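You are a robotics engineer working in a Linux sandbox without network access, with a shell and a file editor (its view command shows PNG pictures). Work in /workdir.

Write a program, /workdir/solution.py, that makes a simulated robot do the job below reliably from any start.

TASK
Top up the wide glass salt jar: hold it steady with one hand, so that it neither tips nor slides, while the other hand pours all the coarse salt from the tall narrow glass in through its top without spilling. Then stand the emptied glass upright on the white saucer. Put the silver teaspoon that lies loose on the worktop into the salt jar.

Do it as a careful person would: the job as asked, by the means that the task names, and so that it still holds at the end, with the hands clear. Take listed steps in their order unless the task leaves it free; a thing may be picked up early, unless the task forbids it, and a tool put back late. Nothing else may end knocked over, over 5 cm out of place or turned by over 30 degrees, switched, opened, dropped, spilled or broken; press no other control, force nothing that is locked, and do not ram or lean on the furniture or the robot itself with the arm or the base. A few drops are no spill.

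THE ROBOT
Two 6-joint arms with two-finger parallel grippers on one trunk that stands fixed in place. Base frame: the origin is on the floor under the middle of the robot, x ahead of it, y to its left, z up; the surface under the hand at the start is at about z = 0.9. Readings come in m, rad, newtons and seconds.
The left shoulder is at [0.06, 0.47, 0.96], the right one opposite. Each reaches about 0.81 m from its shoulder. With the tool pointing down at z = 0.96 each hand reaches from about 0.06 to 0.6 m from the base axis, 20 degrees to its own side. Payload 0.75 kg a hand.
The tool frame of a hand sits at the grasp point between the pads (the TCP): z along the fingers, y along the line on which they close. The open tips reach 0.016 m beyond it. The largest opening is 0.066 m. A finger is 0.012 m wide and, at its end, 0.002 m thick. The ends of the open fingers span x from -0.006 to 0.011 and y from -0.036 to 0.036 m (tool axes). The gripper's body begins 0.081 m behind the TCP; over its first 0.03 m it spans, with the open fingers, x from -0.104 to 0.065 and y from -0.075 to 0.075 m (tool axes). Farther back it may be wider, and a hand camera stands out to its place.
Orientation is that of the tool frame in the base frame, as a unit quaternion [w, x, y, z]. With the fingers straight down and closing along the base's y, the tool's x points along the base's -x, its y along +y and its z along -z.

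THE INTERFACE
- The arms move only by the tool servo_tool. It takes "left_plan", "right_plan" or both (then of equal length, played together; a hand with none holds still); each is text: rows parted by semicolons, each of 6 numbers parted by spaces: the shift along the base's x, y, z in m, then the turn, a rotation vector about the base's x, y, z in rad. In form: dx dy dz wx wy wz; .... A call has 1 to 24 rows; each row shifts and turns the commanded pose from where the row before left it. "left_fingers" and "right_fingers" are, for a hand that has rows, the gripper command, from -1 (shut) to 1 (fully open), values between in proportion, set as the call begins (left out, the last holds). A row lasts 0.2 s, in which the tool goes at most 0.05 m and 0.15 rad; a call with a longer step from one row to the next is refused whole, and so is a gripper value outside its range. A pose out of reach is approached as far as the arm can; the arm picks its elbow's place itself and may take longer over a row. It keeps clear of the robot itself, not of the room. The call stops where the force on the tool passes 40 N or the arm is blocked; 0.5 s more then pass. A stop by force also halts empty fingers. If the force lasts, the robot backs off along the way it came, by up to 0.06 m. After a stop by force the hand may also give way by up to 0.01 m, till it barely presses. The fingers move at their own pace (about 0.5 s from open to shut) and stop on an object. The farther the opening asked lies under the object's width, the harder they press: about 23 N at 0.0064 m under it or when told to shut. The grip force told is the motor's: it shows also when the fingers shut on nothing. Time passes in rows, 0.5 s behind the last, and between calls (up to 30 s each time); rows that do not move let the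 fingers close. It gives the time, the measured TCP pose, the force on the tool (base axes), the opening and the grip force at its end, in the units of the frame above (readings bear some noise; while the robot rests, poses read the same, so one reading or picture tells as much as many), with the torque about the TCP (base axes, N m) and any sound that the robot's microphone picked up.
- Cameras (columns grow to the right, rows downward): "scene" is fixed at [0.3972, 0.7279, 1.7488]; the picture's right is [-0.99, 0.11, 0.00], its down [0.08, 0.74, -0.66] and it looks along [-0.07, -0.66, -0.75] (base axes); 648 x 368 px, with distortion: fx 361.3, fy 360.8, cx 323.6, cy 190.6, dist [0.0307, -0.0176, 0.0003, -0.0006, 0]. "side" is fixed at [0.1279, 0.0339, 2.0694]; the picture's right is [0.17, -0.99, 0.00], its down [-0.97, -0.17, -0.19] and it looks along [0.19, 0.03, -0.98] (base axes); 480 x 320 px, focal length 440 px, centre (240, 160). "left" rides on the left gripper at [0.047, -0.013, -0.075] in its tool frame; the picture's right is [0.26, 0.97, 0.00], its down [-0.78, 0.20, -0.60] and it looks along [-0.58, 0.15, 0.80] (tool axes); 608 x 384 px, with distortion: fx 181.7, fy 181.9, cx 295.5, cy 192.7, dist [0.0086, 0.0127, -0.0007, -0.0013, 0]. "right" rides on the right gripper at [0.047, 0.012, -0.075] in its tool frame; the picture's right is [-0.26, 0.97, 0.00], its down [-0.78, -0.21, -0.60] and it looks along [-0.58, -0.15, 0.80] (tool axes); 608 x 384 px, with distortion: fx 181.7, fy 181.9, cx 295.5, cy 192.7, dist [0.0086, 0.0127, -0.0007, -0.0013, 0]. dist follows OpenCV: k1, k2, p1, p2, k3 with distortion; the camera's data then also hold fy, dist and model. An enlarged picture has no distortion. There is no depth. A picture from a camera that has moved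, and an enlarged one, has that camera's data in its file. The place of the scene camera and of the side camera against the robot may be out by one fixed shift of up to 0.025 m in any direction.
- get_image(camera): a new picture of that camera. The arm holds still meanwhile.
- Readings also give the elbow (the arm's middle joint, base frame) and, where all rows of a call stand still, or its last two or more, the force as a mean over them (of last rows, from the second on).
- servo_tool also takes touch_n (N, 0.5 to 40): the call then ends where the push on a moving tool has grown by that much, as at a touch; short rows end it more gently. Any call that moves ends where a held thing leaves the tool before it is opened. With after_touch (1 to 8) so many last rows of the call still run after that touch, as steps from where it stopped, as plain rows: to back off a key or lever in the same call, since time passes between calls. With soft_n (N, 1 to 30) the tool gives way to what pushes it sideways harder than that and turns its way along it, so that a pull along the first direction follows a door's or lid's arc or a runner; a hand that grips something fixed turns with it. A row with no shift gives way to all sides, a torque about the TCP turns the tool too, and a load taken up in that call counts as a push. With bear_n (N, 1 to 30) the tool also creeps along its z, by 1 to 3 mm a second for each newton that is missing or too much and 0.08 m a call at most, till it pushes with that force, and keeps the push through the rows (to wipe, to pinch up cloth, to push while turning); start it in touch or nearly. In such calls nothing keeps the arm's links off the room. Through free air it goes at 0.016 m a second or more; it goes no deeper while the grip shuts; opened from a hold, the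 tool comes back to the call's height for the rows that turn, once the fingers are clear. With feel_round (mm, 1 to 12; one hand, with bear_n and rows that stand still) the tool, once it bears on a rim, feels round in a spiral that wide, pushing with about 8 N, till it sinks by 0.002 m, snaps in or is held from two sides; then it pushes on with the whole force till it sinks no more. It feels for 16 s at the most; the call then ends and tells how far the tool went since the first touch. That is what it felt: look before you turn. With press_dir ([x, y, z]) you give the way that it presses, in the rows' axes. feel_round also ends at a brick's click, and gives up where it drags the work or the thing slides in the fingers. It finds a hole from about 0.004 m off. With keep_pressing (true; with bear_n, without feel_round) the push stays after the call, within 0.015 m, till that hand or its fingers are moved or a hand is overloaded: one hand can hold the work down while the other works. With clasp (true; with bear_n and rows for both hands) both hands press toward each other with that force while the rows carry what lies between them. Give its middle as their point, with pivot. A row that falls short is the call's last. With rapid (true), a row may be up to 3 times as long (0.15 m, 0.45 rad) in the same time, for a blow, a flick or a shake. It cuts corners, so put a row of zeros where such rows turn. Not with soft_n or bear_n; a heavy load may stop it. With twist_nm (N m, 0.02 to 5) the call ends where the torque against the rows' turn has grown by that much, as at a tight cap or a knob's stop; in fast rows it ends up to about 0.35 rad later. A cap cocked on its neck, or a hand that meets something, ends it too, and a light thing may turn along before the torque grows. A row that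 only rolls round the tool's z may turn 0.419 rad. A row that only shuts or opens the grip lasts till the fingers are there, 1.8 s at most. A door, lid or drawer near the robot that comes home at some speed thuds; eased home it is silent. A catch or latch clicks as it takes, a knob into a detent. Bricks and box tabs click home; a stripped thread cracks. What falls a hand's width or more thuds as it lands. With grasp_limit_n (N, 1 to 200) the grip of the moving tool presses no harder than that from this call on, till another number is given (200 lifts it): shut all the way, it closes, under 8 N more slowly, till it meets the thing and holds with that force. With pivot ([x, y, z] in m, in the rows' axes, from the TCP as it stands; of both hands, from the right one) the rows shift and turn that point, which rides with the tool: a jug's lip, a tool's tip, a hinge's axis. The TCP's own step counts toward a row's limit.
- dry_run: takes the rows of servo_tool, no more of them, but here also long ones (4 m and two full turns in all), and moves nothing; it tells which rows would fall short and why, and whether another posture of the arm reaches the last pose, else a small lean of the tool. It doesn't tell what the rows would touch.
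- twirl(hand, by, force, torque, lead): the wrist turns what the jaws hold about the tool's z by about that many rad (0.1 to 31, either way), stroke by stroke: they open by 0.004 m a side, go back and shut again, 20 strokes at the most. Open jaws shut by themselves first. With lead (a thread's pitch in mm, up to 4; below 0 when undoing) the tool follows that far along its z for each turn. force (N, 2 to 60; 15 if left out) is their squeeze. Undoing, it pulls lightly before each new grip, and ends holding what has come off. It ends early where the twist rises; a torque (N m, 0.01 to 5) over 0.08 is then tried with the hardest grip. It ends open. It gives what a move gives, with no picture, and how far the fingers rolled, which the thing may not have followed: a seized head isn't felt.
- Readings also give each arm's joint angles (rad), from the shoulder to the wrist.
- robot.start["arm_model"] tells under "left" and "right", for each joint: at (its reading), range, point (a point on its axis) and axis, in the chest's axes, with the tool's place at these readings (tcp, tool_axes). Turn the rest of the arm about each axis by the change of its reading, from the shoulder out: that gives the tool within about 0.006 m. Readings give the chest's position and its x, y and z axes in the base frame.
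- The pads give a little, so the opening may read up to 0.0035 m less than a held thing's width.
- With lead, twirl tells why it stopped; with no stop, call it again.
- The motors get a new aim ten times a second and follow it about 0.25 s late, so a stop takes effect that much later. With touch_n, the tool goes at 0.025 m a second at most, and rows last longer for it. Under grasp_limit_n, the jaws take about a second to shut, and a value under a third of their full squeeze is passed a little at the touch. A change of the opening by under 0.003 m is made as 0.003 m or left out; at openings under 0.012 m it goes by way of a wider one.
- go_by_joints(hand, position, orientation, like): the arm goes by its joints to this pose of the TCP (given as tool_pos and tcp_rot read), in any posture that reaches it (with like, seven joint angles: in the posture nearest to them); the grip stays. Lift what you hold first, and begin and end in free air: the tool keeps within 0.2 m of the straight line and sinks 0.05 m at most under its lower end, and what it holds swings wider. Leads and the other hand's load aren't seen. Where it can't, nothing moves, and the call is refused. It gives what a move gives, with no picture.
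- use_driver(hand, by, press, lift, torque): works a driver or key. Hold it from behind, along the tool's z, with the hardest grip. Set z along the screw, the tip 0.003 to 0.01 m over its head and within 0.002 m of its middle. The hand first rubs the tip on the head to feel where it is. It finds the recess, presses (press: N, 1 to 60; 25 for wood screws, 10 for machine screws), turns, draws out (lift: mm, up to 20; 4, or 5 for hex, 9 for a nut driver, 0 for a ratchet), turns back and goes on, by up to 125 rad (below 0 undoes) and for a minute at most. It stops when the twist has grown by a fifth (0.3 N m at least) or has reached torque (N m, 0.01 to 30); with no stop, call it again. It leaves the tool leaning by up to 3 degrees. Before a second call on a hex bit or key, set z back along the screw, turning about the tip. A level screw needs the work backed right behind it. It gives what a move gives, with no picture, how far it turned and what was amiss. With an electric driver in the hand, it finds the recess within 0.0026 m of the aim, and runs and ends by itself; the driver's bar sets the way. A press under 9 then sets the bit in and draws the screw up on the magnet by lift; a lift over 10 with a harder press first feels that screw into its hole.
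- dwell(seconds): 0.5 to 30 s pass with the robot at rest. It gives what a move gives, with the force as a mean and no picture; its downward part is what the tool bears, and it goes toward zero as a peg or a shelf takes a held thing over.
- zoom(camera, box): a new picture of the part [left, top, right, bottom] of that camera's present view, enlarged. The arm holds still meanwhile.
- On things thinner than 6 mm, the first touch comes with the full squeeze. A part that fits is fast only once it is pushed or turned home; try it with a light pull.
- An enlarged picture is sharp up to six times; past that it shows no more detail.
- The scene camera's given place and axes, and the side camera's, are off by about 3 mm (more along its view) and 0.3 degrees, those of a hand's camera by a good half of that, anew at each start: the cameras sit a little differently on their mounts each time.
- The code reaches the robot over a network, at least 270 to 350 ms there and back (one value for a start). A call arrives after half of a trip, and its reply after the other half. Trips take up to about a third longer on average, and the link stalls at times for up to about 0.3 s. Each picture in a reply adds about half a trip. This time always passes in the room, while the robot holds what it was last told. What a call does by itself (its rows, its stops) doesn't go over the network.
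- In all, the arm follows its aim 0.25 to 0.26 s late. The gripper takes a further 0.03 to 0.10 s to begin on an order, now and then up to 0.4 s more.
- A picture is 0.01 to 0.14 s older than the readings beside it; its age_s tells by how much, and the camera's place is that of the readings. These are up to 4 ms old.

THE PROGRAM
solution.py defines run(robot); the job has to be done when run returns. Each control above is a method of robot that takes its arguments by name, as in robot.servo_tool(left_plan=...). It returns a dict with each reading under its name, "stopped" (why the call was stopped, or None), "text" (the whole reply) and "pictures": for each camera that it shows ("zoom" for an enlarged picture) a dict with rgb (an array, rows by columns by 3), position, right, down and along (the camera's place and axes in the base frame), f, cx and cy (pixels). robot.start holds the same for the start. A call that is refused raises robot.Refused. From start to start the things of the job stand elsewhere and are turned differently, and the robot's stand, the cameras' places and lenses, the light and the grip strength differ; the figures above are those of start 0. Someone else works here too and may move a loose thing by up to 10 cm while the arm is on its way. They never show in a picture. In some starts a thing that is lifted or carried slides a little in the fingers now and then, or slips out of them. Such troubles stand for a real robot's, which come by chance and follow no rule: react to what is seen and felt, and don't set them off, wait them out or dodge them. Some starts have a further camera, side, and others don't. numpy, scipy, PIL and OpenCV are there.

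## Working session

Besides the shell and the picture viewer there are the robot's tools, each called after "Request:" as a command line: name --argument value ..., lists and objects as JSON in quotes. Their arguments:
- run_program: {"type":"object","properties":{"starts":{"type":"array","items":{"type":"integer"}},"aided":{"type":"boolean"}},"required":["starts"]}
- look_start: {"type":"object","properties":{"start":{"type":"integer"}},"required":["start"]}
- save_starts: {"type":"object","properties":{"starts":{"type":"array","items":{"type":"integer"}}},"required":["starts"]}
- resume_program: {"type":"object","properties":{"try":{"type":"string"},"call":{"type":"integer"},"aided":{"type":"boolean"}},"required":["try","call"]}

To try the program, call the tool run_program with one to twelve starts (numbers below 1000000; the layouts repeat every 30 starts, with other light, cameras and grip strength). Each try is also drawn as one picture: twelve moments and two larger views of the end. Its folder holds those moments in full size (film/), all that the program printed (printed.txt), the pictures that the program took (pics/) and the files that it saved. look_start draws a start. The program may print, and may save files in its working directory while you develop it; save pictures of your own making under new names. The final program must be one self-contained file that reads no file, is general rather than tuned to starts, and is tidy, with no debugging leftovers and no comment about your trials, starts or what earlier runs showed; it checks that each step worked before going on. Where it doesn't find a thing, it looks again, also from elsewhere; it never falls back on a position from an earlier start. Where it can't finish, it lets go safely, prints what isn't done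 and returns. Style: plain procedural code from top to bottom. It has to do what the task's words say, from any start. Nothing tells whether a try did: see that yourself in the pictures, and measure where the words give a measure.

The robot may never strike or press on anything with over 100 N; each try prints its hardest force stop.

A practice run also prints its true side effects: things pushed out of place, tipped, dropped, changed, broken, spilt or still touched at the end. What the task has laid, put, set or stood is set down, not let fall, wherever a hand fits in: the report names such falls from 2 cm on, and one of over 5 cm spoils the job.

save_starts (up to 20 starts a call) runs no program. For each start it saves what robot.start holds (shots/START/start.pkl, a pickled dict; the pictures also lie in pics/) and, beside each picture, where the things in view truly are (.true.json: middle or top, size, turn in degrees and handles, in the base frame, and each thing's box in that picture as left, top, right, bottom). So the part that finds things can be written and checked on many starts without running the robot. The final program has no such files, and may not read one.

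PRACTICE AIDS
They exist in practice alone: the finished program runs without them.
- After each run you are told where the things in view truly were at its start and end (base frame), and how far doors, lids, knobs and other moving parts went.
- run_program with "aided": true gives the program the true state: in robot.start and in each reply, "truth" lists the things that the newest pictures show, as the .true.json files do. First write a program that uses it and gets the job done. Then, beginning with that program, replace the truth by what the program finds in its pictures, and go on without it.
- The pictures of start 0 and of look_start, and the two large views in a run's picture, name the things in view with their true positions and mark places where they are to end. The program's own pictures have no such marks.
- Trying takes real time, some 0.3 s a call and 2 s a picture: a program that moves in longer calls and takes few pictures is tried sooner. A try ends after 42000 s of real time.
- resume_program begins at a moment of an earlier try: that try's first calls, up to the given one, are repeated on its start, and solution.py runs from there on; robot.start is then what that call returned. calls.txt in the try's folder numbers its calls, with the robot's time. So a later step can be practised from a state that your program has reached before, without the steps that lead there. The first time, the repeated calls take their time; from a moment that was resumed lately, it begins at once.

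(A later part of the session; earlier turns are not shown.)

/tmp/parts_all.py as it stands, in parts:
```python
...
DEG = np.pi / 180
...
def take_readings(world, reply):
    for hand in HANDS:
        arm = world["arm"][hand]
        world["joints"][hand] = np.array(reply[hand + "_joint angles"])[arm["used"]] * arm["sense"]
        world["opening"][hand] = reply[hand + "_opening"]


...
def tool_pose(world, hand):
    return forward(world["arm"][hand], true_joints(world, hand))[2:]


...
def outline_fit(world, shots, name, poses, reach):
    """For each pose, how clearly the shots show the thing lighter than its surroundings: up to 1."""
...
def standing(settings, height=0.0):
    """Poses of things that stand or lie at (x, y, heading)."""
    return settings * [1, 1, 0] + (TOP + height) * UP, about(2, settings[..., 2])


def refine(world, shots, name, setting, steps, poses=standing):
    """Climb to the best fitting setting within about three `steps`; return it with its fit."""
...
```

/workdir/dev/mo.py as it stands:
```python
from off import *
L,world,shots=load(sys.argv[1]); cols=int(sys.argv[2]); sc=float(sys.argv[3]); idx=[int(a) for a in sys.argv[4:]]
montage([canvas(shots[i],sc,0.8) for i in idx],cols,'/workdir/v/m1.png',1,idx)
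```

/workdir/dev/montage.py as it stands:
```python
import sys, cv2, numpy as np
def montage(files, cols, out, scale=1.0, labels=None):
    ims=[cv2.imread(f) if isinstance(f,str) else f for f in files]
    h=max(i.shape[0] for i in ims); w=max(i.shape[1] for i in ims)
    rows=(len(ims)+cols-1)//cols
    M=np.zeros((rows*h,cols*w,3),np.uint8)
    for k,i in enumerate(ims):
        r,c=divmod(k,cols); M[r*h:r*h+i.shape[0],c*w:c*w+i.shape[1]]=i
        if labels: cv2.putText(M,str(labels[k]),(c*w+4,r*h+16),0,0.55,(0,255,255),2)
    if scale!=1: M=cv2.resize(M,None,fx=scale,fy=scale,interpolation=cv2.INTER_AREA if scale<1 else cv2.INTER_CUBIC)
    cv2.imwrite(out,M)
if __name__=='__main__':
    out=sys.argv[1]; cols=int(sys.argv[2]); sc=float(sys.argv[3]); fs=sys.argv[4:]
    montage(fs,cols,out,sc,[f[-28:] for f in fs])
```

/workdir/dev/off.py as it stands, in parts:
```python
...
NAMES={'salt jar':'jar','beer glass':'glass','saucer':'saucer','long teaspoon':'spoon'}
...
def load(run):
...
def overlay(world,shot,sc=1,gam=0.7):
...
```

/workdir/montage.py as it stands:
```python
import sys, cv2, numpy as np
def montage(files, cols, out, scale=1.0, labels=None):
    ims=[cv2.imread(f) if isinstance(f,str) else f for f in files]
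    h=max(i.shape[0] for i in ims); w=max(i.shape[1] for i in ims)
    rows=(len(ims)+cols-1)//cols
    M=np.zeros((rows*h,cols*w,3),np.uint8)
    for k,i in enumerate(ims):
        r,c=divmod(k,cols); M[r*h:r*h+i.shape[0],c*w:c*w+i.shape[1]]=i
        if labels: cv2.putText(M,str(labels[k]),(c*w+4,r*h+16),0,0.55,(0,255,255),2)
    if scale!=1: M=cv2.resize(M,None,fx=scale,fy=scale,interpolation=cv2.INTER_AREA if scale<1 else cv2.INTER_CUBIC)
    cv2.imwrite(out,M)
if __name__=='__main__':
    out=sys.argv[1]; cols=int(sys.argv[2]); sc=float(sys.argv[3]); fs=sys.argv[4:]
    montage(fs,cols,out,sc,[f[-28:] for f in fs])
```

View /workdir/v/m1.png

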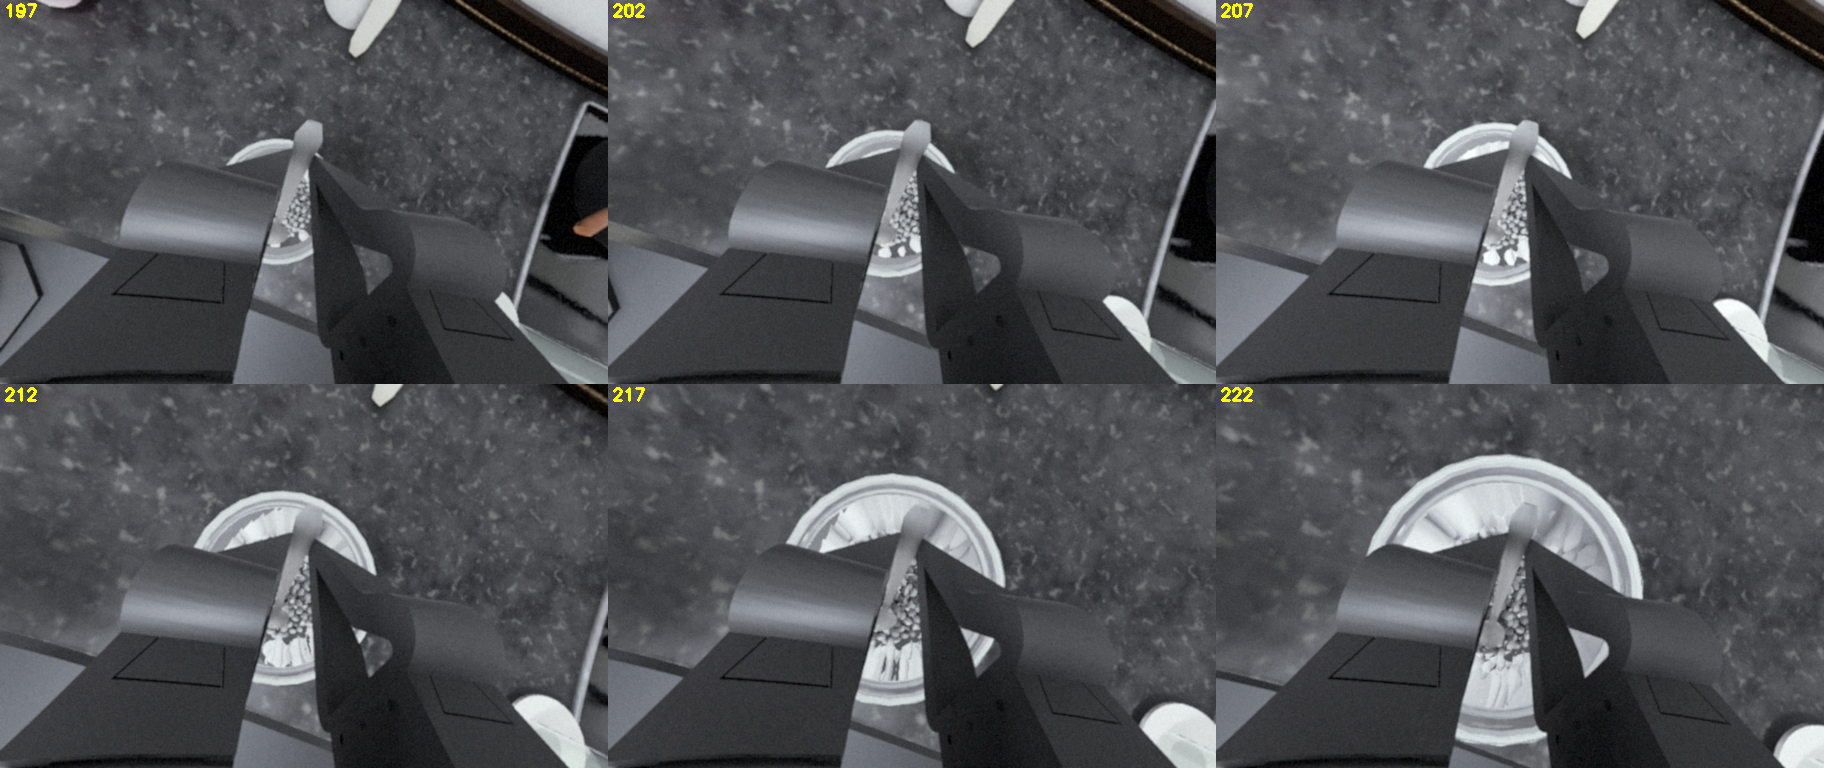

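```bash
cd /workdir/dev && python3 mo.py 007_start3 4 0.75 218 223 230 231 119 120 159 160
```

```text
(no output)
```

View /workdir/v/m1.png

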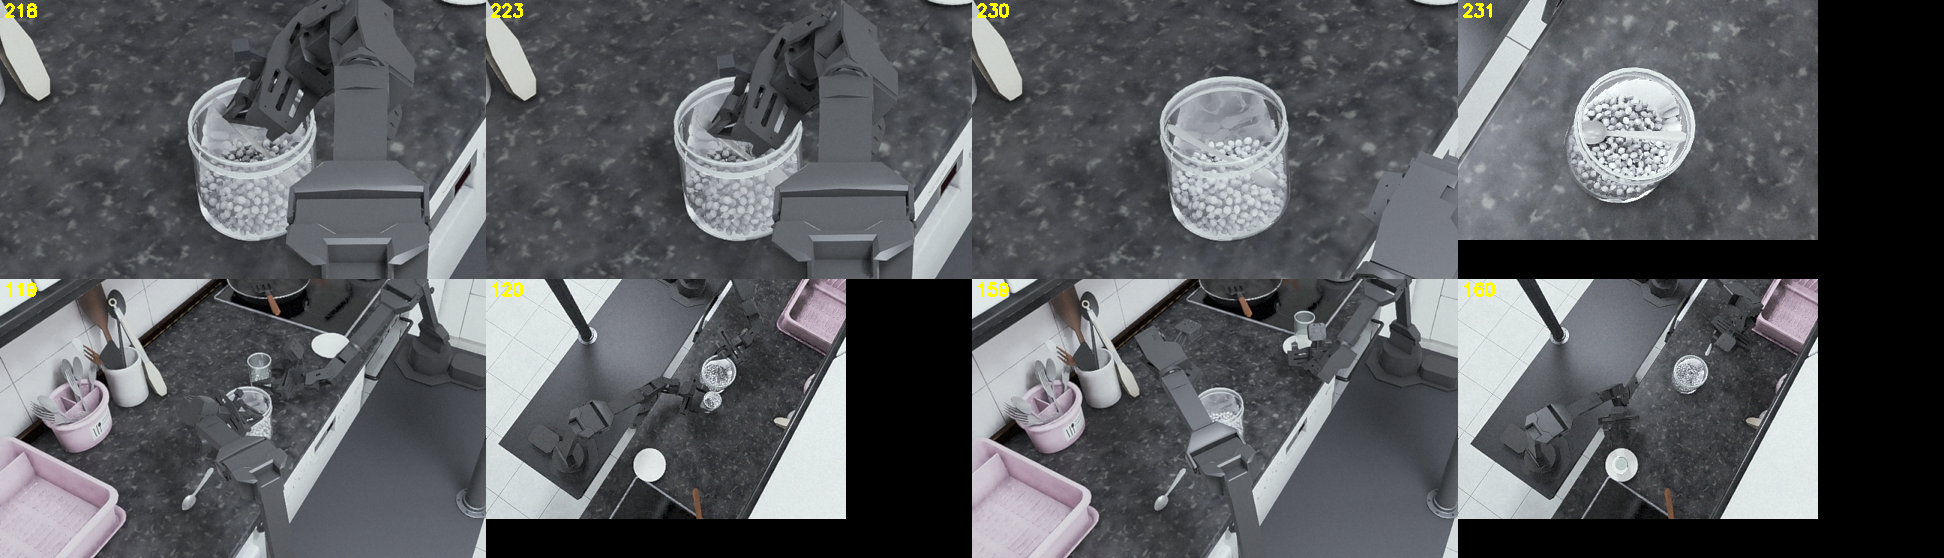

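```bash
cd /workdir/dev && cat > trace.py <<'E'
from off import *
np.set_printoptions(precision=4,suppress=True,linewidth=200)
L,world,shots=load(sys.argv[1]); a,b=int(sys.argv[2]),int(sys.argv[3])
T={}
for i in range(len(L)):
    n,k,r=L[i][:3]
    if 'time' in r: take_readings(world,r)
    new={NAMES[t['name']]:t for t in r.get('truth',[]) if t['name'] in NAMES}
    ch=' '.join('%s%s y%s t%s'%(q,t['centre'],t.get('yaw'),t.get('tilt')) for q,t in new.items() if q in T and (t['centre']!=T[q]['centre'] or t.get('tilt')!=T[q].get('tilt')))
    T.update(new)
    if not a<=i<b: continue
    if n=='mark':
        th=L[i][3].get('things',{})
        print(i,k['text'],*['%s%s'%(q,np.round(th[q][0][:2],4)) for q in th if q in k['text']])
    elif n=='servo_tool':
        h='left' if 'left_plan' in k else 'right'
        print(i,'t%.0f'%r['time'],h[0],k[h+'_plan'].count(';')+1,tool_pose(world,h)[0],r[h+'_contact_force'],r[h+'_opening'],ch)
    elif ch: print(i,n,ch)
E
python3 trace.py 007_start3 56 160; python3 trace.py 007_start1 56 140
```

```text
56 plan_grasp -> 3.1 h-7
57 t126 r 1 [ 0.479  -0.4147  1.1273] [2.9, -0.6, 1.1] 0.066 
58 set_fingers right -> 0.066
59 t131 r 18 [ 0.2921 -0.1306  1.0184] [0.8, 1.7, 4.6] 0.066 
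60 t136 r 18 [ 0.3066 -0.0218  0.9827] [-3.4, -16.7, 2.5] 0.066 
61 travel right -> True
65 close_look glass -> True glass[ 0.3808 -0.0324]
66 come_to right glass -> True glass[ 0.3808 -0.0324]
67 t139 r 4 [ 0.3312 -0.0252  0.9774] [-4.7, -17.9, 2.6] 0.066 
69 close_look glass -> False glass[ 0.3808 -0.0324]
70 take_glass -> False glass[ 0.3808 -0.0324]
71 plan_grasp -> 3.1 h-7
72 t143 r 1 [ 0.3322 -0.0245  0.9773] [-2.7, -12.4, 3.0] 0.066 
73 set_fingers right -> 0.066
74 t145 r 3 [ 0.3073 -0.0234  0.9773] [1.9, -0.5, -8.8] 0.066 
75 travel right -> True
79 search glass -> [ 0.3838 -0.036   0.    ] 0.63 glass[ 0.3808 -0.0324]
80 close_look glass -> True glass[ 0.3786 -0.0313]
81 come_to right glass -> True glass[ 0.3786 -0.0313]
82 t149 r 4 [ 0.3287 -0.0243  0.9798] [-0.5, 0.9, -6.0] 0.066 
83 t150 r 3 [ 0.3294 -0.0253  0.9768] [1.6, 8.4, 0.3] 0.066 
85 close_look glass -> True glass[ 0.3796 -0.0313]
86 t153 r 7 [ 0.383  -0.0336  0.9699] [-6.0, -16.5, 2.1] 0.066 
87 t154 r 3 [ 0.3837 -0.0312  0.9666] [-5.0, -17.0, 2.7] 0.066 
88 t156 r 1 [ 0.3849 -0.0304  0.9662] [-3.1, -5.9, 2.7] 0.0529 glass[0.382, -0.039, 0.963] y-115.0 t2
89 set_fingers right -> 0.0529
90 take_glass -> True
91 plan_hold -> 2.8
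92 t160 l 1 [0.0808 0.2173 1.0736] [1.3, -1.5, 2.2] 0.034 
93 set_fingers left -> 0.034
94 t164 l 16 [0.1838 0.147  1.0959] [-7.7, 8.1, -8.0] 0.034 glass[0.382, -0.038, 0.963] y-115.0 t2
95 t168 l 15 [0.3398 0.1692 1.0513] [-14.7, 5.0, -4.4] 0.034 
96 travel left -> True
100 close_look jar -> True jar[0.3806 0.1297]
101 come_to left jar -> True jar[0.3806 0.1297]
102 t172 l 4 [0.3339 0.1639 1.0373] [16.2, -7.5, 0.3] 0.034 
103 t173 l 3 [0.3339 0.1649 1.0398] [14.0, -7.0, -0.2] 0.034 
104 t175 l 5 [0.3282 0.1535 1.0171] [2.2, 0.5, 5.5] 0.034 
105 t177 l 3 [0.3255 0.1529 1.0145] [1.5, -0.2, 5.4] 0.034 glass[0.383, -0.038, 0.963] y-115.0 t2
106 t178 l 3 [0.3292 0.1522 1.0175] [-12.1, 4.4, -0.6] 0.034 
107 t180 l 3 [0.3246 0.1543 1.0122] [7.6, -1.3, 7.8] 0.0341 
108 t181 l 3 [0.3299 0.1514 1.0175] [-11.6, 7.4, -2.2] 0.034 
109 t184 l 1 [0.3317 0.1509 1.0178] [-5.3, 3.9, -0.5] 0.0062 jar[0.382, 0.113, 0.959] y-8.0 t0
110 set_fingers left -> 0.0062
111 hold_jar -> True jar[0.3806 0.1297]
113 close_look jar -> True jar[0.3806 0.1235]
114 t186 r 4 [ 0.3858 -0.0297  0.9763] [1.0, -0.4, -12.3] 0.0529 glass[0.382, -0.038, 0.974] y-115.0 t3
115 t188 r 3 [ 0.3862 -0.0292  0.9876] [4.1, 12.3, -10.7] 0.0529 glass[0.383, -0.038, 0.985] y-115.0 t2
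116 t191 r 9 [ 0.4175 -0.0003  0.9988] [-8.6, -15.7, -0.2] 0.0529 glass[0.415, -0.01, 0.995] y-93.0 t1
117 carry_glass -> True
120 zoom glass[0.415, -0.009, 0.995] y-93.0 t1
121 search jar -> [0.3836 0.1201 0.    ] 0.57 jar[0.3806 0.1235]
122 grip [ 6.  2. -4.] 0.5524486 0.25905618
123 t197 r 13 [0.4159 0.022  1.0473] [-5.1, -15.8, -4.6] 0.0527 glass[0.416, 0.009, 1.046] y-87.0 t46
124 t200 r 12 [0.4174 0.0455 1.0751] [-7.6, -21.3, -5.1] 0.0527 glass[0.419, 0.032, 1.077] y-118.0 t87
125 t205 r 22 [0.4166 0.0635 1.0852] [-6.9, -22.9, -5.0] 0.0527 glass[0.418, 0.051, 1.088] y119.0 t110
126 t210 r 21 [0.4097 0.0884 1.0993] [-8.0, -26.7, -6.3] 0.0527 glass[0.412, 0.078, 1.104] y115.0 t132
129 t218 r 16 [0.4184 0.0346 1.0554] [8.7, 22.3, -3.1] 0.0527 glass[0.419, 0.022, 1.055] y-90.0 t68
130 t222 r 15 [ 0.4113 -0.0003  0.991 ] [2.5, 4.1, 4.5] 0.0527 glass[0.409, -0.01, 0.987] y-92.0 t3
131 pour_salt True
132 t223 l 1 [0.3319 0.1506 1.0178] [-3.7, 2.7, 0.9] 0.0342 
133 set_fingers left -> 0.0342
134 t225 l 6 [0.3437 0.1702 1.0565] [-0.4, -1.2, -8.6] 0.0342 glass[0.409, -0.01, 0.986] y-92.0 t3
135 t230 l 17 [0.3714 0.1494 1.1298] [-14.5, 8.4, -8.2] 0.0342 glass[0.408, -0.01, 0.985] y-92.0 t4
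136 t234 l 16 [0.4181 0.1995 1.1217] [-16.7, 9.0, -12.0] 0.0342 
137 travel left -> True
138 t240 r 20 [ 0.3548 -0.3132  1.0052] [3.1, 1.5, 2.2] 0.0527 glass[0.346, -0.321, 1.001] y-160.0 t2
139 carry_glass -> True
140 get_image glass[0.345, -0.321, 1.001] y-161.0 t2
141 get_image glass[0.345, -0.321, 1.001] y-161.0 t3
144 grip [ 11.  -2. 216.] 0.25852436 0.18200453
145 t244 r 3 [ 0.3521 -0.3147  0.9913] [1.3, 3.4, 4.7] 0.0527 glass[0.343, -0.322, 0.987] y-160.0 t2
146 t246 r 5 [ 0.3545 -0.315   0.9779] [-0.2, 1.4, 4.5] 0.0527 glass[0.345, -0.322, 0.974] y-161.0 t2
147 t247 r 1 [ 0.3543 -0.3154  0.9759] [-0.3, 0.8, 4.5] 0.0527 glass[0.345, -0.322, 0.972] y-161.0 t3
148 t248 r 1 [ 0.3549 -0.3147  0.9736] [0.3, 4.1, 4.4] 0.0527 glass[0.346, -0.322, 0.97] y-161.0 t2
149 t249 r 1 [ 0.3553 -0.3153  0.9738] [-2.8, 1.5, 7.5] 0.0527 glass[0.346, -0.322, 0.969] y-161.0 t2
150 t250 r 1 [ 0.3555 -0.3152  0.9733] [-2.4, -0.3, 11.4] 0.0527 glass[0.346, -0.323, 0.969] y-161.0 t2
151 t251 r 1 [ 0.3557 -0.3151  0.9736] [-0.1, 0.5, 5.0] 0.0527 
152 sink_to_touch right -> True
153 t253 r 1 [ 0.3555 -0.3152  0.973 ] [-1.0, 0.2, 3.8] 0.0657 glass[0.344, -0.324, 0.969] y-161.0 t0
154 set_fingers right -> 0.0657
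155 t255 r 8 [ 0.3085 -0.2515  0.9906] [-2.5, -14.6, 1.1] 0.0657 glass[0.344, -0.323, 0.969] y-163.0 t0
156 set_glass_down -> True glass[ 0.3574 -0.3166]
56 plan_grasp -> 3.3 h-38
57 t126 r 1 [ 0.4638 -0.4278  1.1198] [6.4, -0.6, 0.3] 0.066 
58 set_fingers right -> 0.066
59 t131 r 20 [ 0.3427 -0.2006  1.0281] [2.2, 1.0, 4.6] 0.066 
60 t136 r 20 [ 0.4405 -0.2077  0.9858] [-0.1, 2.6, 4.6] 0.066 
61 travel right -> True
65 search spoon -> [ 0.537 -0.439  0.   ] 0.50 spoon[ 0.539 -0.439]
66 close_look glass -> True glass[ 0.5013 -0.2531]
67 come_to right glass -> True glass[ 0.5013 -0.2531]
68 t140 r 4 [ 0.4612 -0.2233  0.9779] [-10.3, -12.5, 2.1] 0.066 
70 close_look glass -> True glass[ 0.4986 -0.2534]
71 t141 r 3 [ 0.4588 -0.2222  0.9754] [4.8, 5.3, -4.4] 0.066 
72 t143 r 3 [ 0.4599 -0.2235  0.9764] [4.6, 7.2, -5.3] 0.066 
73 t144 r 3 [ 0.4582 -0.2232  0.9759] [7.5, 10.8, -7.4] 0.066 
74 t146 r 3 [ 0.4587 -0.2227  0.9775] [0.0, 0.2, -8.1] 0.066 
75 t148 r 7 [ 0.5019 -0.2567  0.9689] [-5.7, -3.4, 2.4] 0.066 
76 t150 r 1 [ 0.5026 -0.2572  0.9686] [-6.2, -4.3, 2.3] 0.0524 glass[0.5, -0.25, 0.963] y31.0 t0
77 set_fingers right -> 0.0524
78 take_glass -> True
79 plan_hold -> 3.0
80 t154 l 1 [0.073  0.2045 1.0823] [-2.9, -3.9, 4.7] 0.0341 
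81 set_fingers left -> 0.0341
82 t159 l 17 [0.1404 0.1839 1.0813] [-8.7, 7.1, -8.6] 0.0341 
83 t163 l 16 [0.2875 0.2036 1.0534] [-2.2, -1.8, 2.6] 0.0341 
84 travel left -> True
88 close_look jar -> True jar[0.3402 0.1702]
89 come_to left jar -> True jar[0.3402 0.1702]
90 t166 l 4 [0.2878 0.1918 1.0408] [2.5, 0.8, 6.8] 0.0341 
91 t168 l 5 [0.2828 0.1793 1.0149] [2.1, 0.6, 7.5] 0.0341 
92 t171 l 1 [0.2839 0.1784 1.0134] [3.2, 2.1, 5.4] 0.0115 jar[0.333, 0.174, 0.959] y24.0 t0 glass[0.501, -0.25, 0.963] y31.0 t0
93 set_fingers left -> 0.0115
94 hold_jar -> True jar[0.3402 0.1702]
96 close_look jar -> True jar[0.339  0.1726]
97 t174 r 4 [ 0.5038 -0.2552  0.9856] [0.3, -0.5, -12.1] 0.0524 glass[0.501, -0.248, 0.98] y31.0 t1
98 t179 r 20 [0.4071 0.0635 1.0013] [-7.9, -17.6, 0.1] 0.0524 glass[0.401, 0.065, 0.997] y98.0 t4
99 carry_glass -> True
102 zoom glass[0.401, 0.066, 0.997] y98.0 t4
103 grip [ -6.   5. 104.] 0.5088976 0.37937006
104 t185 r 13 [0.4111 0.088  1.0353] [-0.6, -0.2, -11.5] 0.0521 glass[0.409, 0.085, 1.031] y106.0 t41
105 t188 r 13 [0.4022 0.1148 1.0719] [-7.5, -20.6, -3.9] 0.0521 glass[0.403, 0.11, 1.073] y93.0 t81
106 t194 r 23 [0.3997 0.1297 1.0813] [-7.8, -24.4, -4.4] 0.0521 glass[0.4, 0.126, 1.085] y-22.0 t102
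107 t199 r 23 [0.3855 0.1517 1.0941] [-4.8, -17.7, -2.2] 0.0521 glass[0.386, 0.149, 1.101] y-44.0 t120
108 dwell glass[0.385, 0.15, 1.101] y-44.0 t120
110 t206 r 16 [0.404  0.1088 1.0529] [8.8, 22.8, -5.0] 0.0515 glass[0.399, 0.106, 1.054] y105.0 t67
111 t211 r 16 [0.407  0.0702 0.9911] [2.1, 2.0, 4.5] 0.0515 glass[0.399, 0.071, 0.989] y100.0 t18
112 pour_salt True
113 t212 l 1 [0.2831 0.1785 1.0121] [3.2, 1.2, 5.7] 0.0344 glass[0.399, 0.07, 0.988] y100.0 t18
114 set_fingers left -> 0.0344
115 t214 l 6 [0.2886 0.1982 1.0542] [0.3, -2.0, -9.5] 0.0344 glass[0.399, 0.07, 0.987] y100.0 t18
116 t219 l 17 [0.3394 0.1649 1.1225] [-14.6, 6.5, -8.5] 0.0344 glass[0.398, 0.07, 0.986] y100.0 t18
117 t223 l 17 [0.4194 0.2002 1.1166] [-17.5, 6.6, -11.9] 0.0344 glass[0.398, 0.07, 0.985] y100.0 t18
118 travel left -> True
119 t229 r 22 [ 0.3043 -0.2917  1.0072] [3.6, 5.1, 1.0] 0.0512 glass[0.301, -0.285, 1.003] y24.0 t22
120 carry_glass -> True
121 get_image glass[0.3, -0.286, 1.003] y24.0 t22
124 zoom glass[0.3, -0.286, 1.002] y24.0 t22
125 search spoon -> [ 0.623  -0.44    3.0736] 0.50 spoon[ 0.539 -0.439]
126 grip [ -13.   13. -148.] 0.23139574 0.08548257
127 t234 r 6 [ 0.3123 -0.3007  0.9755] [3.8, 12.8, -7.1] 0.0512 glass[0.308, -0.294, 0.973] y23.0 t13
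128 t236 r 5 [ 0.3155 -0.3034  0.9715] [0.4, 0.1, 21.0] 0.0512 glass[0.312, -0.297, 0.971] y23.0 t6
129 t237 r 3 [ 0.3159 -0.3023  0.971 ] [5.4, -7.3, 30.0] 0.0512 glass[0.313, -0.296, 0.971] y23.0 t6
130 t239 r 3 [ 0.311  -0.2961  0.9574] [4.1, 0.1, 26.5] 0.0493 glass[0.307, -0.29, 0.969] y27.0 t0
131 t240 r 1 [ 0.311  -0.2961  0.9574] [1.2, -3.5, 29.1] 0.0493 
132 t241 r 1 [ 0.3112 -0.296   0.9575] [0.1, -2.2, 32.5] 0.0493 
133 t242 r 1 [ 0.3112 -0.296   0.9572] [0.6, -4.1, 25.1] 0.0493 
134 sink_to_touch right -> True
135 t244 r 1 [ 0.3059 -0.2977  0.9439] [-0.5, -3.0, 4.8] 0.066 
136 set_fingers right -> 0.066
137 t246 r 8 [ 0.2505 -0.2426  0.957 ] [-0.6, -14.3, 1.6] 0.066 
138 set_glass_down -> True glass[ 0.2956 -0.2815]
```

```bash
cd /workdir/dev && python3 mo.py 007_start1 3 1 69 100 109 122 121 140 && cp ../v/m1.png ../v/m2.png && python3 mo.py 007_start3 3 1 68 118 128 141 140 112
```

```text
(no output)
```

View /workdir/v/m2.png

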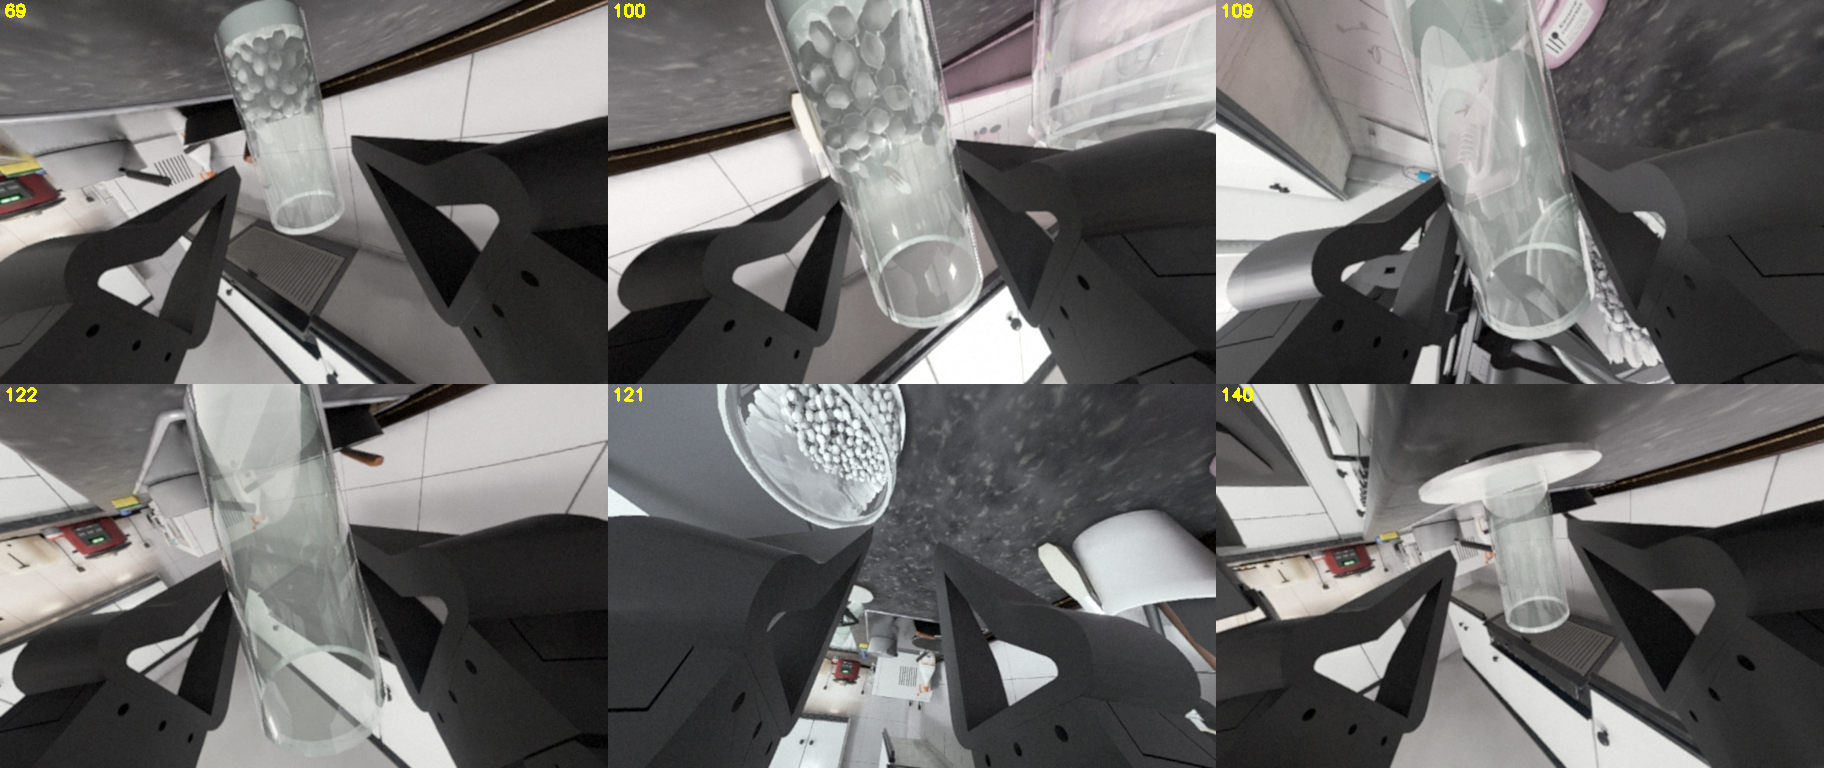

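View /workdir/v/m1.png

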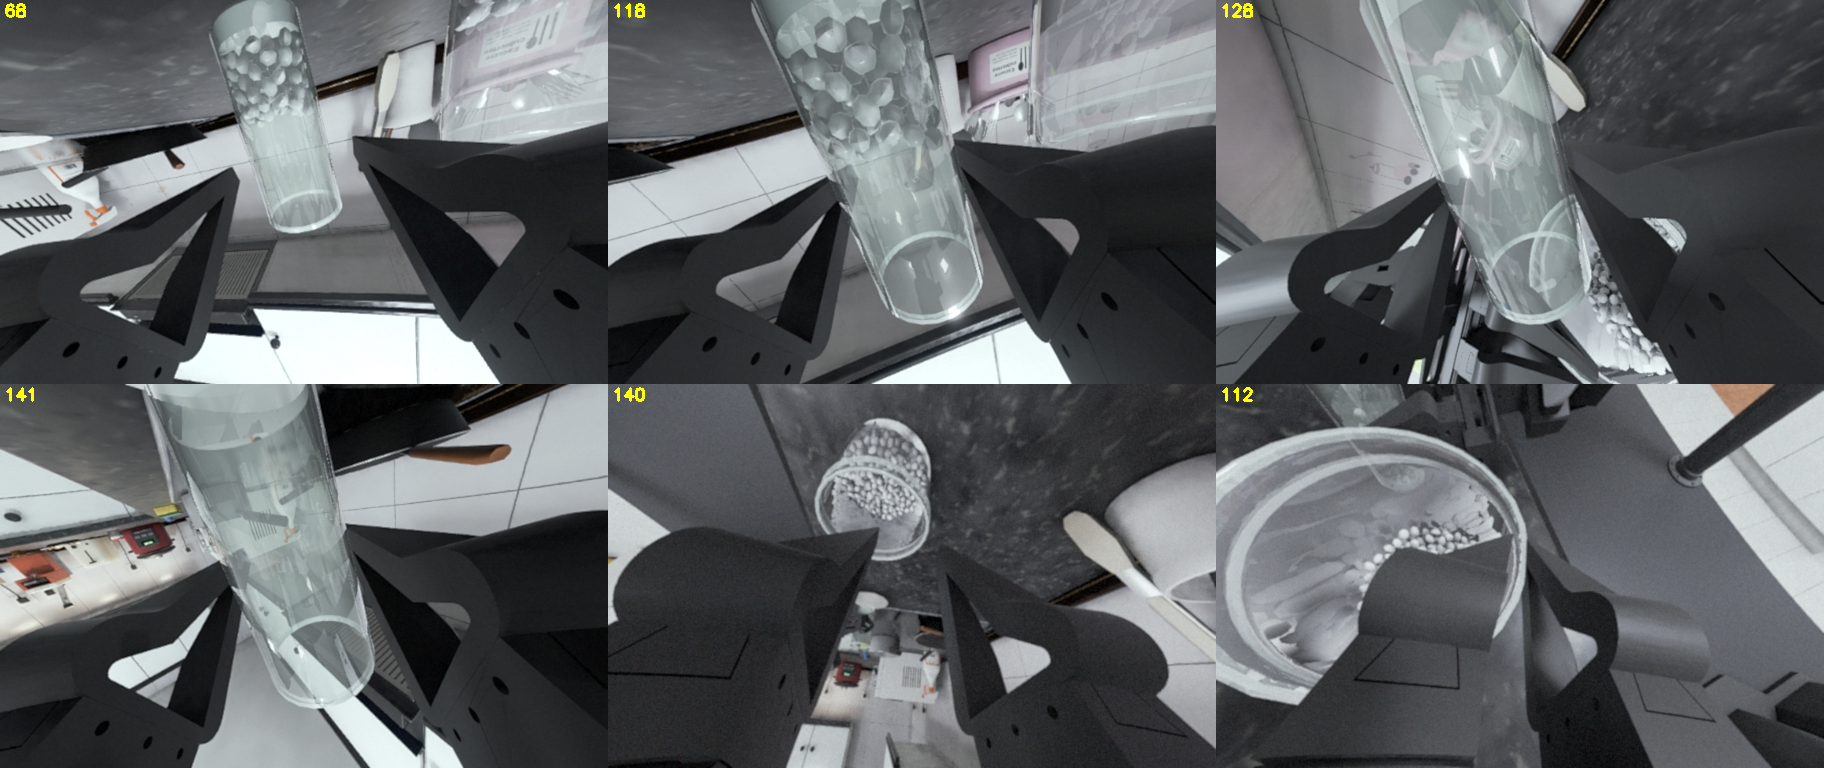

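```bash
cd /workdir/dev && cat > lead.py <<'E'
from off import *
np.set_printoptions(precision=1,suppress=True,linewidth=200,formatter={'float':lambda x:'%6.1f'%x})
L,world,shots=load(sys.argv[1]); a,b=int(sys.argv[2]),int(sys.argv[3])
take_readings(world,L[0][2])
for i in range(len(L)):
    n,k,r,s=L[i]
    prev=dict(world['joints'])
    if 'time' in r: take_readings(world,r)
    if n=='servo_tool' and a<=i<b:
        h='left' if 'left_plan' in k else 'right'
        print(i,h[0],'%2d'%(k[h+'_plan'].count(';')+1),'move',1000*(world['joints'][h]-prev[h]),'lead',1000*(s['aim'][h]-world['joints'][h]))
E
python3 lead.py 007_start3 92 111; python3 lead.py 007_start3 166 186;  python3 lead.py 007_start1 57 77; python3 lead.py 007_start3 57 90
```

```text
92 l  1 move [   0.0    0.0    0.0    2.0    0.0    0.0] lead [  -2.8    2.0   -2.4    2.1   -3.3   -3.8]
94 l 16 move [ 597.0  396.0 -337.0 -558.0  138.0 -658.0] lead [ 522.5  427.9 -173.2 -454.4  212.6 -650.4]
95 l 15 move [ 515.0  422.0 -161.0 -437.0  207.0 -658.0] lead [   7.5    5.9  -12.2  -17.4    5.6    7.6]
102 l  4 move [ -14.0    0.0   56.0  -22.0  -48.0   42.0] lead [   4.3  -29.5   11.5  -22.5   -3.7   22.5]
103 l  3 move [   5.0   -8.0    7.0   -9.0   -2.0   11.0] lead [   8.0  -28.9    6.3  -18.6    3.5   20.5]
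104 l  5 move [ -33.0   22.0   49.0  -17.0  -70.0   54.0] lead [  -1.0    3.3    7.0  -16.1   -2.7   13.4]
105 l  3 move [  -7.0    0.0    5.0    7.0   -3.0   -9.0] lead [   2.9    7.5    2.7  -14.7    7.3    9.4]
106 l  3 move [   5.0    4.0  -12.0   -7.0    3.0   -2.0] lead [   7.8    7.7  -11.6  -18.3    8.3   19.3]
107 l  3 move [   0.0    1.0   19.0    0.0    4.0   14.0] lead [   0.8    6.9   -1.0   -9.8    5.3    9.3]
108 l  3 move [  -2.0    0.0  -23.0    3.0   -7.0  -12.0] lead [   1.7    1.2  -11.3  -10.4   -0.7    5.2]
109 l  1 move [  -1.0    0.0   -5.0    5.0   -6.0   -7.0] lead [   2.7    1.2   -6.3  -15.4    5.3   12.2]
167 l 19 move [  40.0  -44.0  258.0  342.0  -63.0 -1564.0] lead [-153.6   34.2  260.8  198.8 -133.3 -1883.3]
168 l 19 move [-157.0   37.0  253.0  208.0 -119.0 -1883.0] lead [   3.4   -2.8    7.8   -9.2  -14.3   -0.3]
175 l  4 move [   6.0   33.0   53.0  -11.0  -89.0  -23.0] lead [  12.7   -3.2    6.9  -10.2  -14.1    3.9]
178 l  5 move [   7.0   19.0   19.0   -2.0  -37.0   -2.0] lead [   8.4   -3.0   11.4   -4.0  -19.8    0.7]
179 l  1 move [   0.0    3.0    3.0    0.0   -5.0   -1.0] lead [   8.4   -3.6   11.8   -3.8  -20.7    0.8]
180 l  1 move [   0.0    4.0    2.0    0.0   -5.0   -2.0] lead [   8.4   -5.0   13.2   -3.6  -21.6    2.0]
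181 l  1 move [   0.0    2.0    4.0    0.0   -5.0    0.0] lead [   8.4   -4.5   12.6   -3.4  -22.4    1.1]
182 l  1 move [   0.0    3.0    1.0    0.0   -6.0    0.0] lead [   8.4   -4.9   14.9   -3.2  -22.3    0.3]
183 l  1 move [   1.0    0.0    0.0    0.0   -1.0    0.0] lead [   7.4   -2.3   18.2   -3.0  -27.1   -0.5]
184 l  1 move [  -1.0    0.0    0.0    2.0   -2.0    0.0] lead [   8.4    0.4   21.4   -4.8  -30.9   -1.4]
185 l  1 move [   0.0    0.0    0.0   -2.0    2.0    0.0] lead [   8.4   -5.4   14.2   -3.2  -20.0    0.5]
57 r  1 move [  -4.0  -12.0    7.0   -2.0    5.0   -1.0] lead [   5.2  -22.7   -4.0   -8.3   -7.1   -8.8]
59 r 20 move [1023.0   -9.0  131.0 -837.0 -148.0 2166.0] lead [ 245.6  254.2  303.2 -1288.9 -177.8 1613.4]
60 r 20 move [ 249.0  253.0  305.0 -1287.0 -171.0 1611.0] lead [  -3.4    1.2   -1.8   -1.9   -6.8    2.4]
68 r  4 move [ -59.0   18.0    2.0  -28.0  -38.0    8.0] lead [  -4.2    1.3  -18.7    2.5  -10.5    3.5]
71 r  3 move [   5.0    0.0    2.0   11.0   -2.0    4.0] lead [   0.6  -30.8    0.7    4.3   -9.2    5.0]
72 r  3 move [  -3.0    0.0    3.0   -9.0    2.0    5.0] lead [  -3.5  -35.3    0.3    3.2   -2.2    1.5]
73 r  3 move [   3.0   -2.0    0.0    9.0    1.0   -7.0] lead [   1.3  -37.9   -2.9    5.0   -8.1   -1.0]
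74 r  3 move [   0.0   -2.0    0.0   -5.0   -1.0    0.0] lead [  -5.9  -38.5   -6.1   -0.1   -9.9    8.6]
75 r  7 move [-125.0   16.0    7.0  -74.0 -100.0   21.0] lead [  -4.4   -5.4   -6.2    0.2  -12.5    3.5]
76 r  1 move [  -2.0    0.0    0.0    0.0   -3.0    3.0] lead [  -2.4   -5.4   -6.2    0.2   -9.5    0.5]
57 r  1 move [  -2.0   -4.0    7.0    4.0    3.0   -2.0] lead [   8.3  -23.6    6.3  -13.4  -12.3   -6.9]
59 r 18 move [1313.0  -10.0  181.0 -1094.0 -213.0 2067.0] lead [ 363.2  349.1   87.8 -1145.0 -121.5 1599.5]
60 r 18 move [ 366.0  349.0  100.0 -1140.0 -111.0 1588.0] lead [  -2.8    0.1  -12.2   -5.0  -10.5   11.5]
67 r  4 move [ -52.0   19.0  -14.0  -19.0  -30.0   19.0] lead [  -3.8   -1.5  -14.1    2.0   -9.7    5.5]
72 r  1 move [  -2.0    2.0   -4.0    0.0   -2.0    0.0] lead [  -1.8   -3.5  -10.1    2.0   -7.7    5.5]
74 r  3 move [  52.0   -2.0    2.0   33.0   51.0  -14.0] lead [   2.6  -40.5  -15.7    8.7   -2.3    3.4]
82 r  4 move [ -45.0   -2.0   -7.0  -23.0  -42.0   13.0] lead [  -4.5  -34.1  -12.5    2.4  -14.1    3.3]
83 r  3 move [  -2.0    0.0   10.0   -2.0   -7.0   -7.0] lead [  -3.6  -16.5    0.1    4.1   -8.9   -1.7]
86 r  7 move [-113.0   25.0  -19.0  -56.0  -92.0    5.0] lead [  -3.7   -1.0  -19.3    2.3  -10.2   -0.4]
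87 r  3 move [   0.0   12.0   -7.0   -6.0   -2.0    0.0] lead [  -3.7   -1.4  -19.1    6.4   -9.5   -4.1]
88 r  1 move [  -2.0    5.0   -8.0    1.0    0.0   -4.0] lead [  -1.7   -6.4  -11.1    5.4   -9.5   -0.1]
```

```bash
cd /workdir/dev && cat d1.py && python3 - <<'E'
from off import *
L,world,shots=load('007_start1')
S=[shots[i] for i in shots if isinstance(i,int) and i<52]
for nm,setting in (('true',np.array([0.388,0.36,-63*DEG])),('flip',np.array([0.388,0.36,117*DEG])),('false',np.array([0.539,-0.439,0.008]))):
    s,f=refine(world,S,'spoon',setting,[0.004,0.004,0.08])
    print(nm,np.round(s,3),f,[round(float(outline_fit(world,[q],'spoon',standing(s[None]),0.003)[0]),2) for q in S], outline_fit(world,S,'spoon',standing(s[None]),0.008))
montage([overlay(world,shots[i],0.75) for i in (5,6,7,8,9,10,14,17,21,25,29,50)],4,'/workdir/v/m1.png',1,list(range(12)))
E
```

```text
from off import *
L,world,shots=load(sys.argv[1])
n=[i for i,e in enumerate(L) if e[0]=='mark'][0]
S=[s for i,s in shots.items() if isinstance(i,int) and i<n and (s['zoomed'] or s['camera'] in HANDS)]
T=S[-1]['truth']
for label,use in (('all',S),('fixed',[s for s in S if s['zoomed']]),('scene',[s for s in S if s['camera']=='scene']),('side',[s for s in S if s['camera']=='side']),('hands',[s for s in S if not s['zoomed']])):
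    world['things']={}
    for name in ('saucer','jar','glass','spoon'):
        t=time.time(); st,f=search(world,use,name,(0.24,-0.5),(0.72,0.52)); world['things'][name]=np.r_[st[:2],TOP]
        print(label,name,'fit %.2f'%f,'err',(st[:2]-T[name]['centre'][:2])*1000,'%.1f'%((st[2]/DEG-T[name]['yaw']+180)%360-180) if name=='spoon' else '','%.1fs'%(time.time()-t))
true [ 0.39  0.36 -1.1 ] 0.54850477 [0.0, 0.55, 0.72, 0.0, 0.71, 0.71, 0.15, 0.0, 0.0, 0.39, 0.48, 0.0, 0.19, 0.22, 0.0, 0.12] [0.59]
flip [0.39 0.36 2.07] 0.32474694 [0.0, 0.28, 0.43, 0.0, 0.49, 0.49, 0.11, 0.0, 0.0, 0.16, 0.22, 0.0, 0.1, 0.14, 0.0, 0.06] [0.49]
false [ 0.54 -0.44  0.01] 0.54319304 [0.57, 0.0, 0.0, 0.56, 0.0, 0.0, 0.0, 0.41, 0.47, 0.0, 0.05, 0.51, 0.0, 0.0, 0.6, 0.0] [0.63]
```

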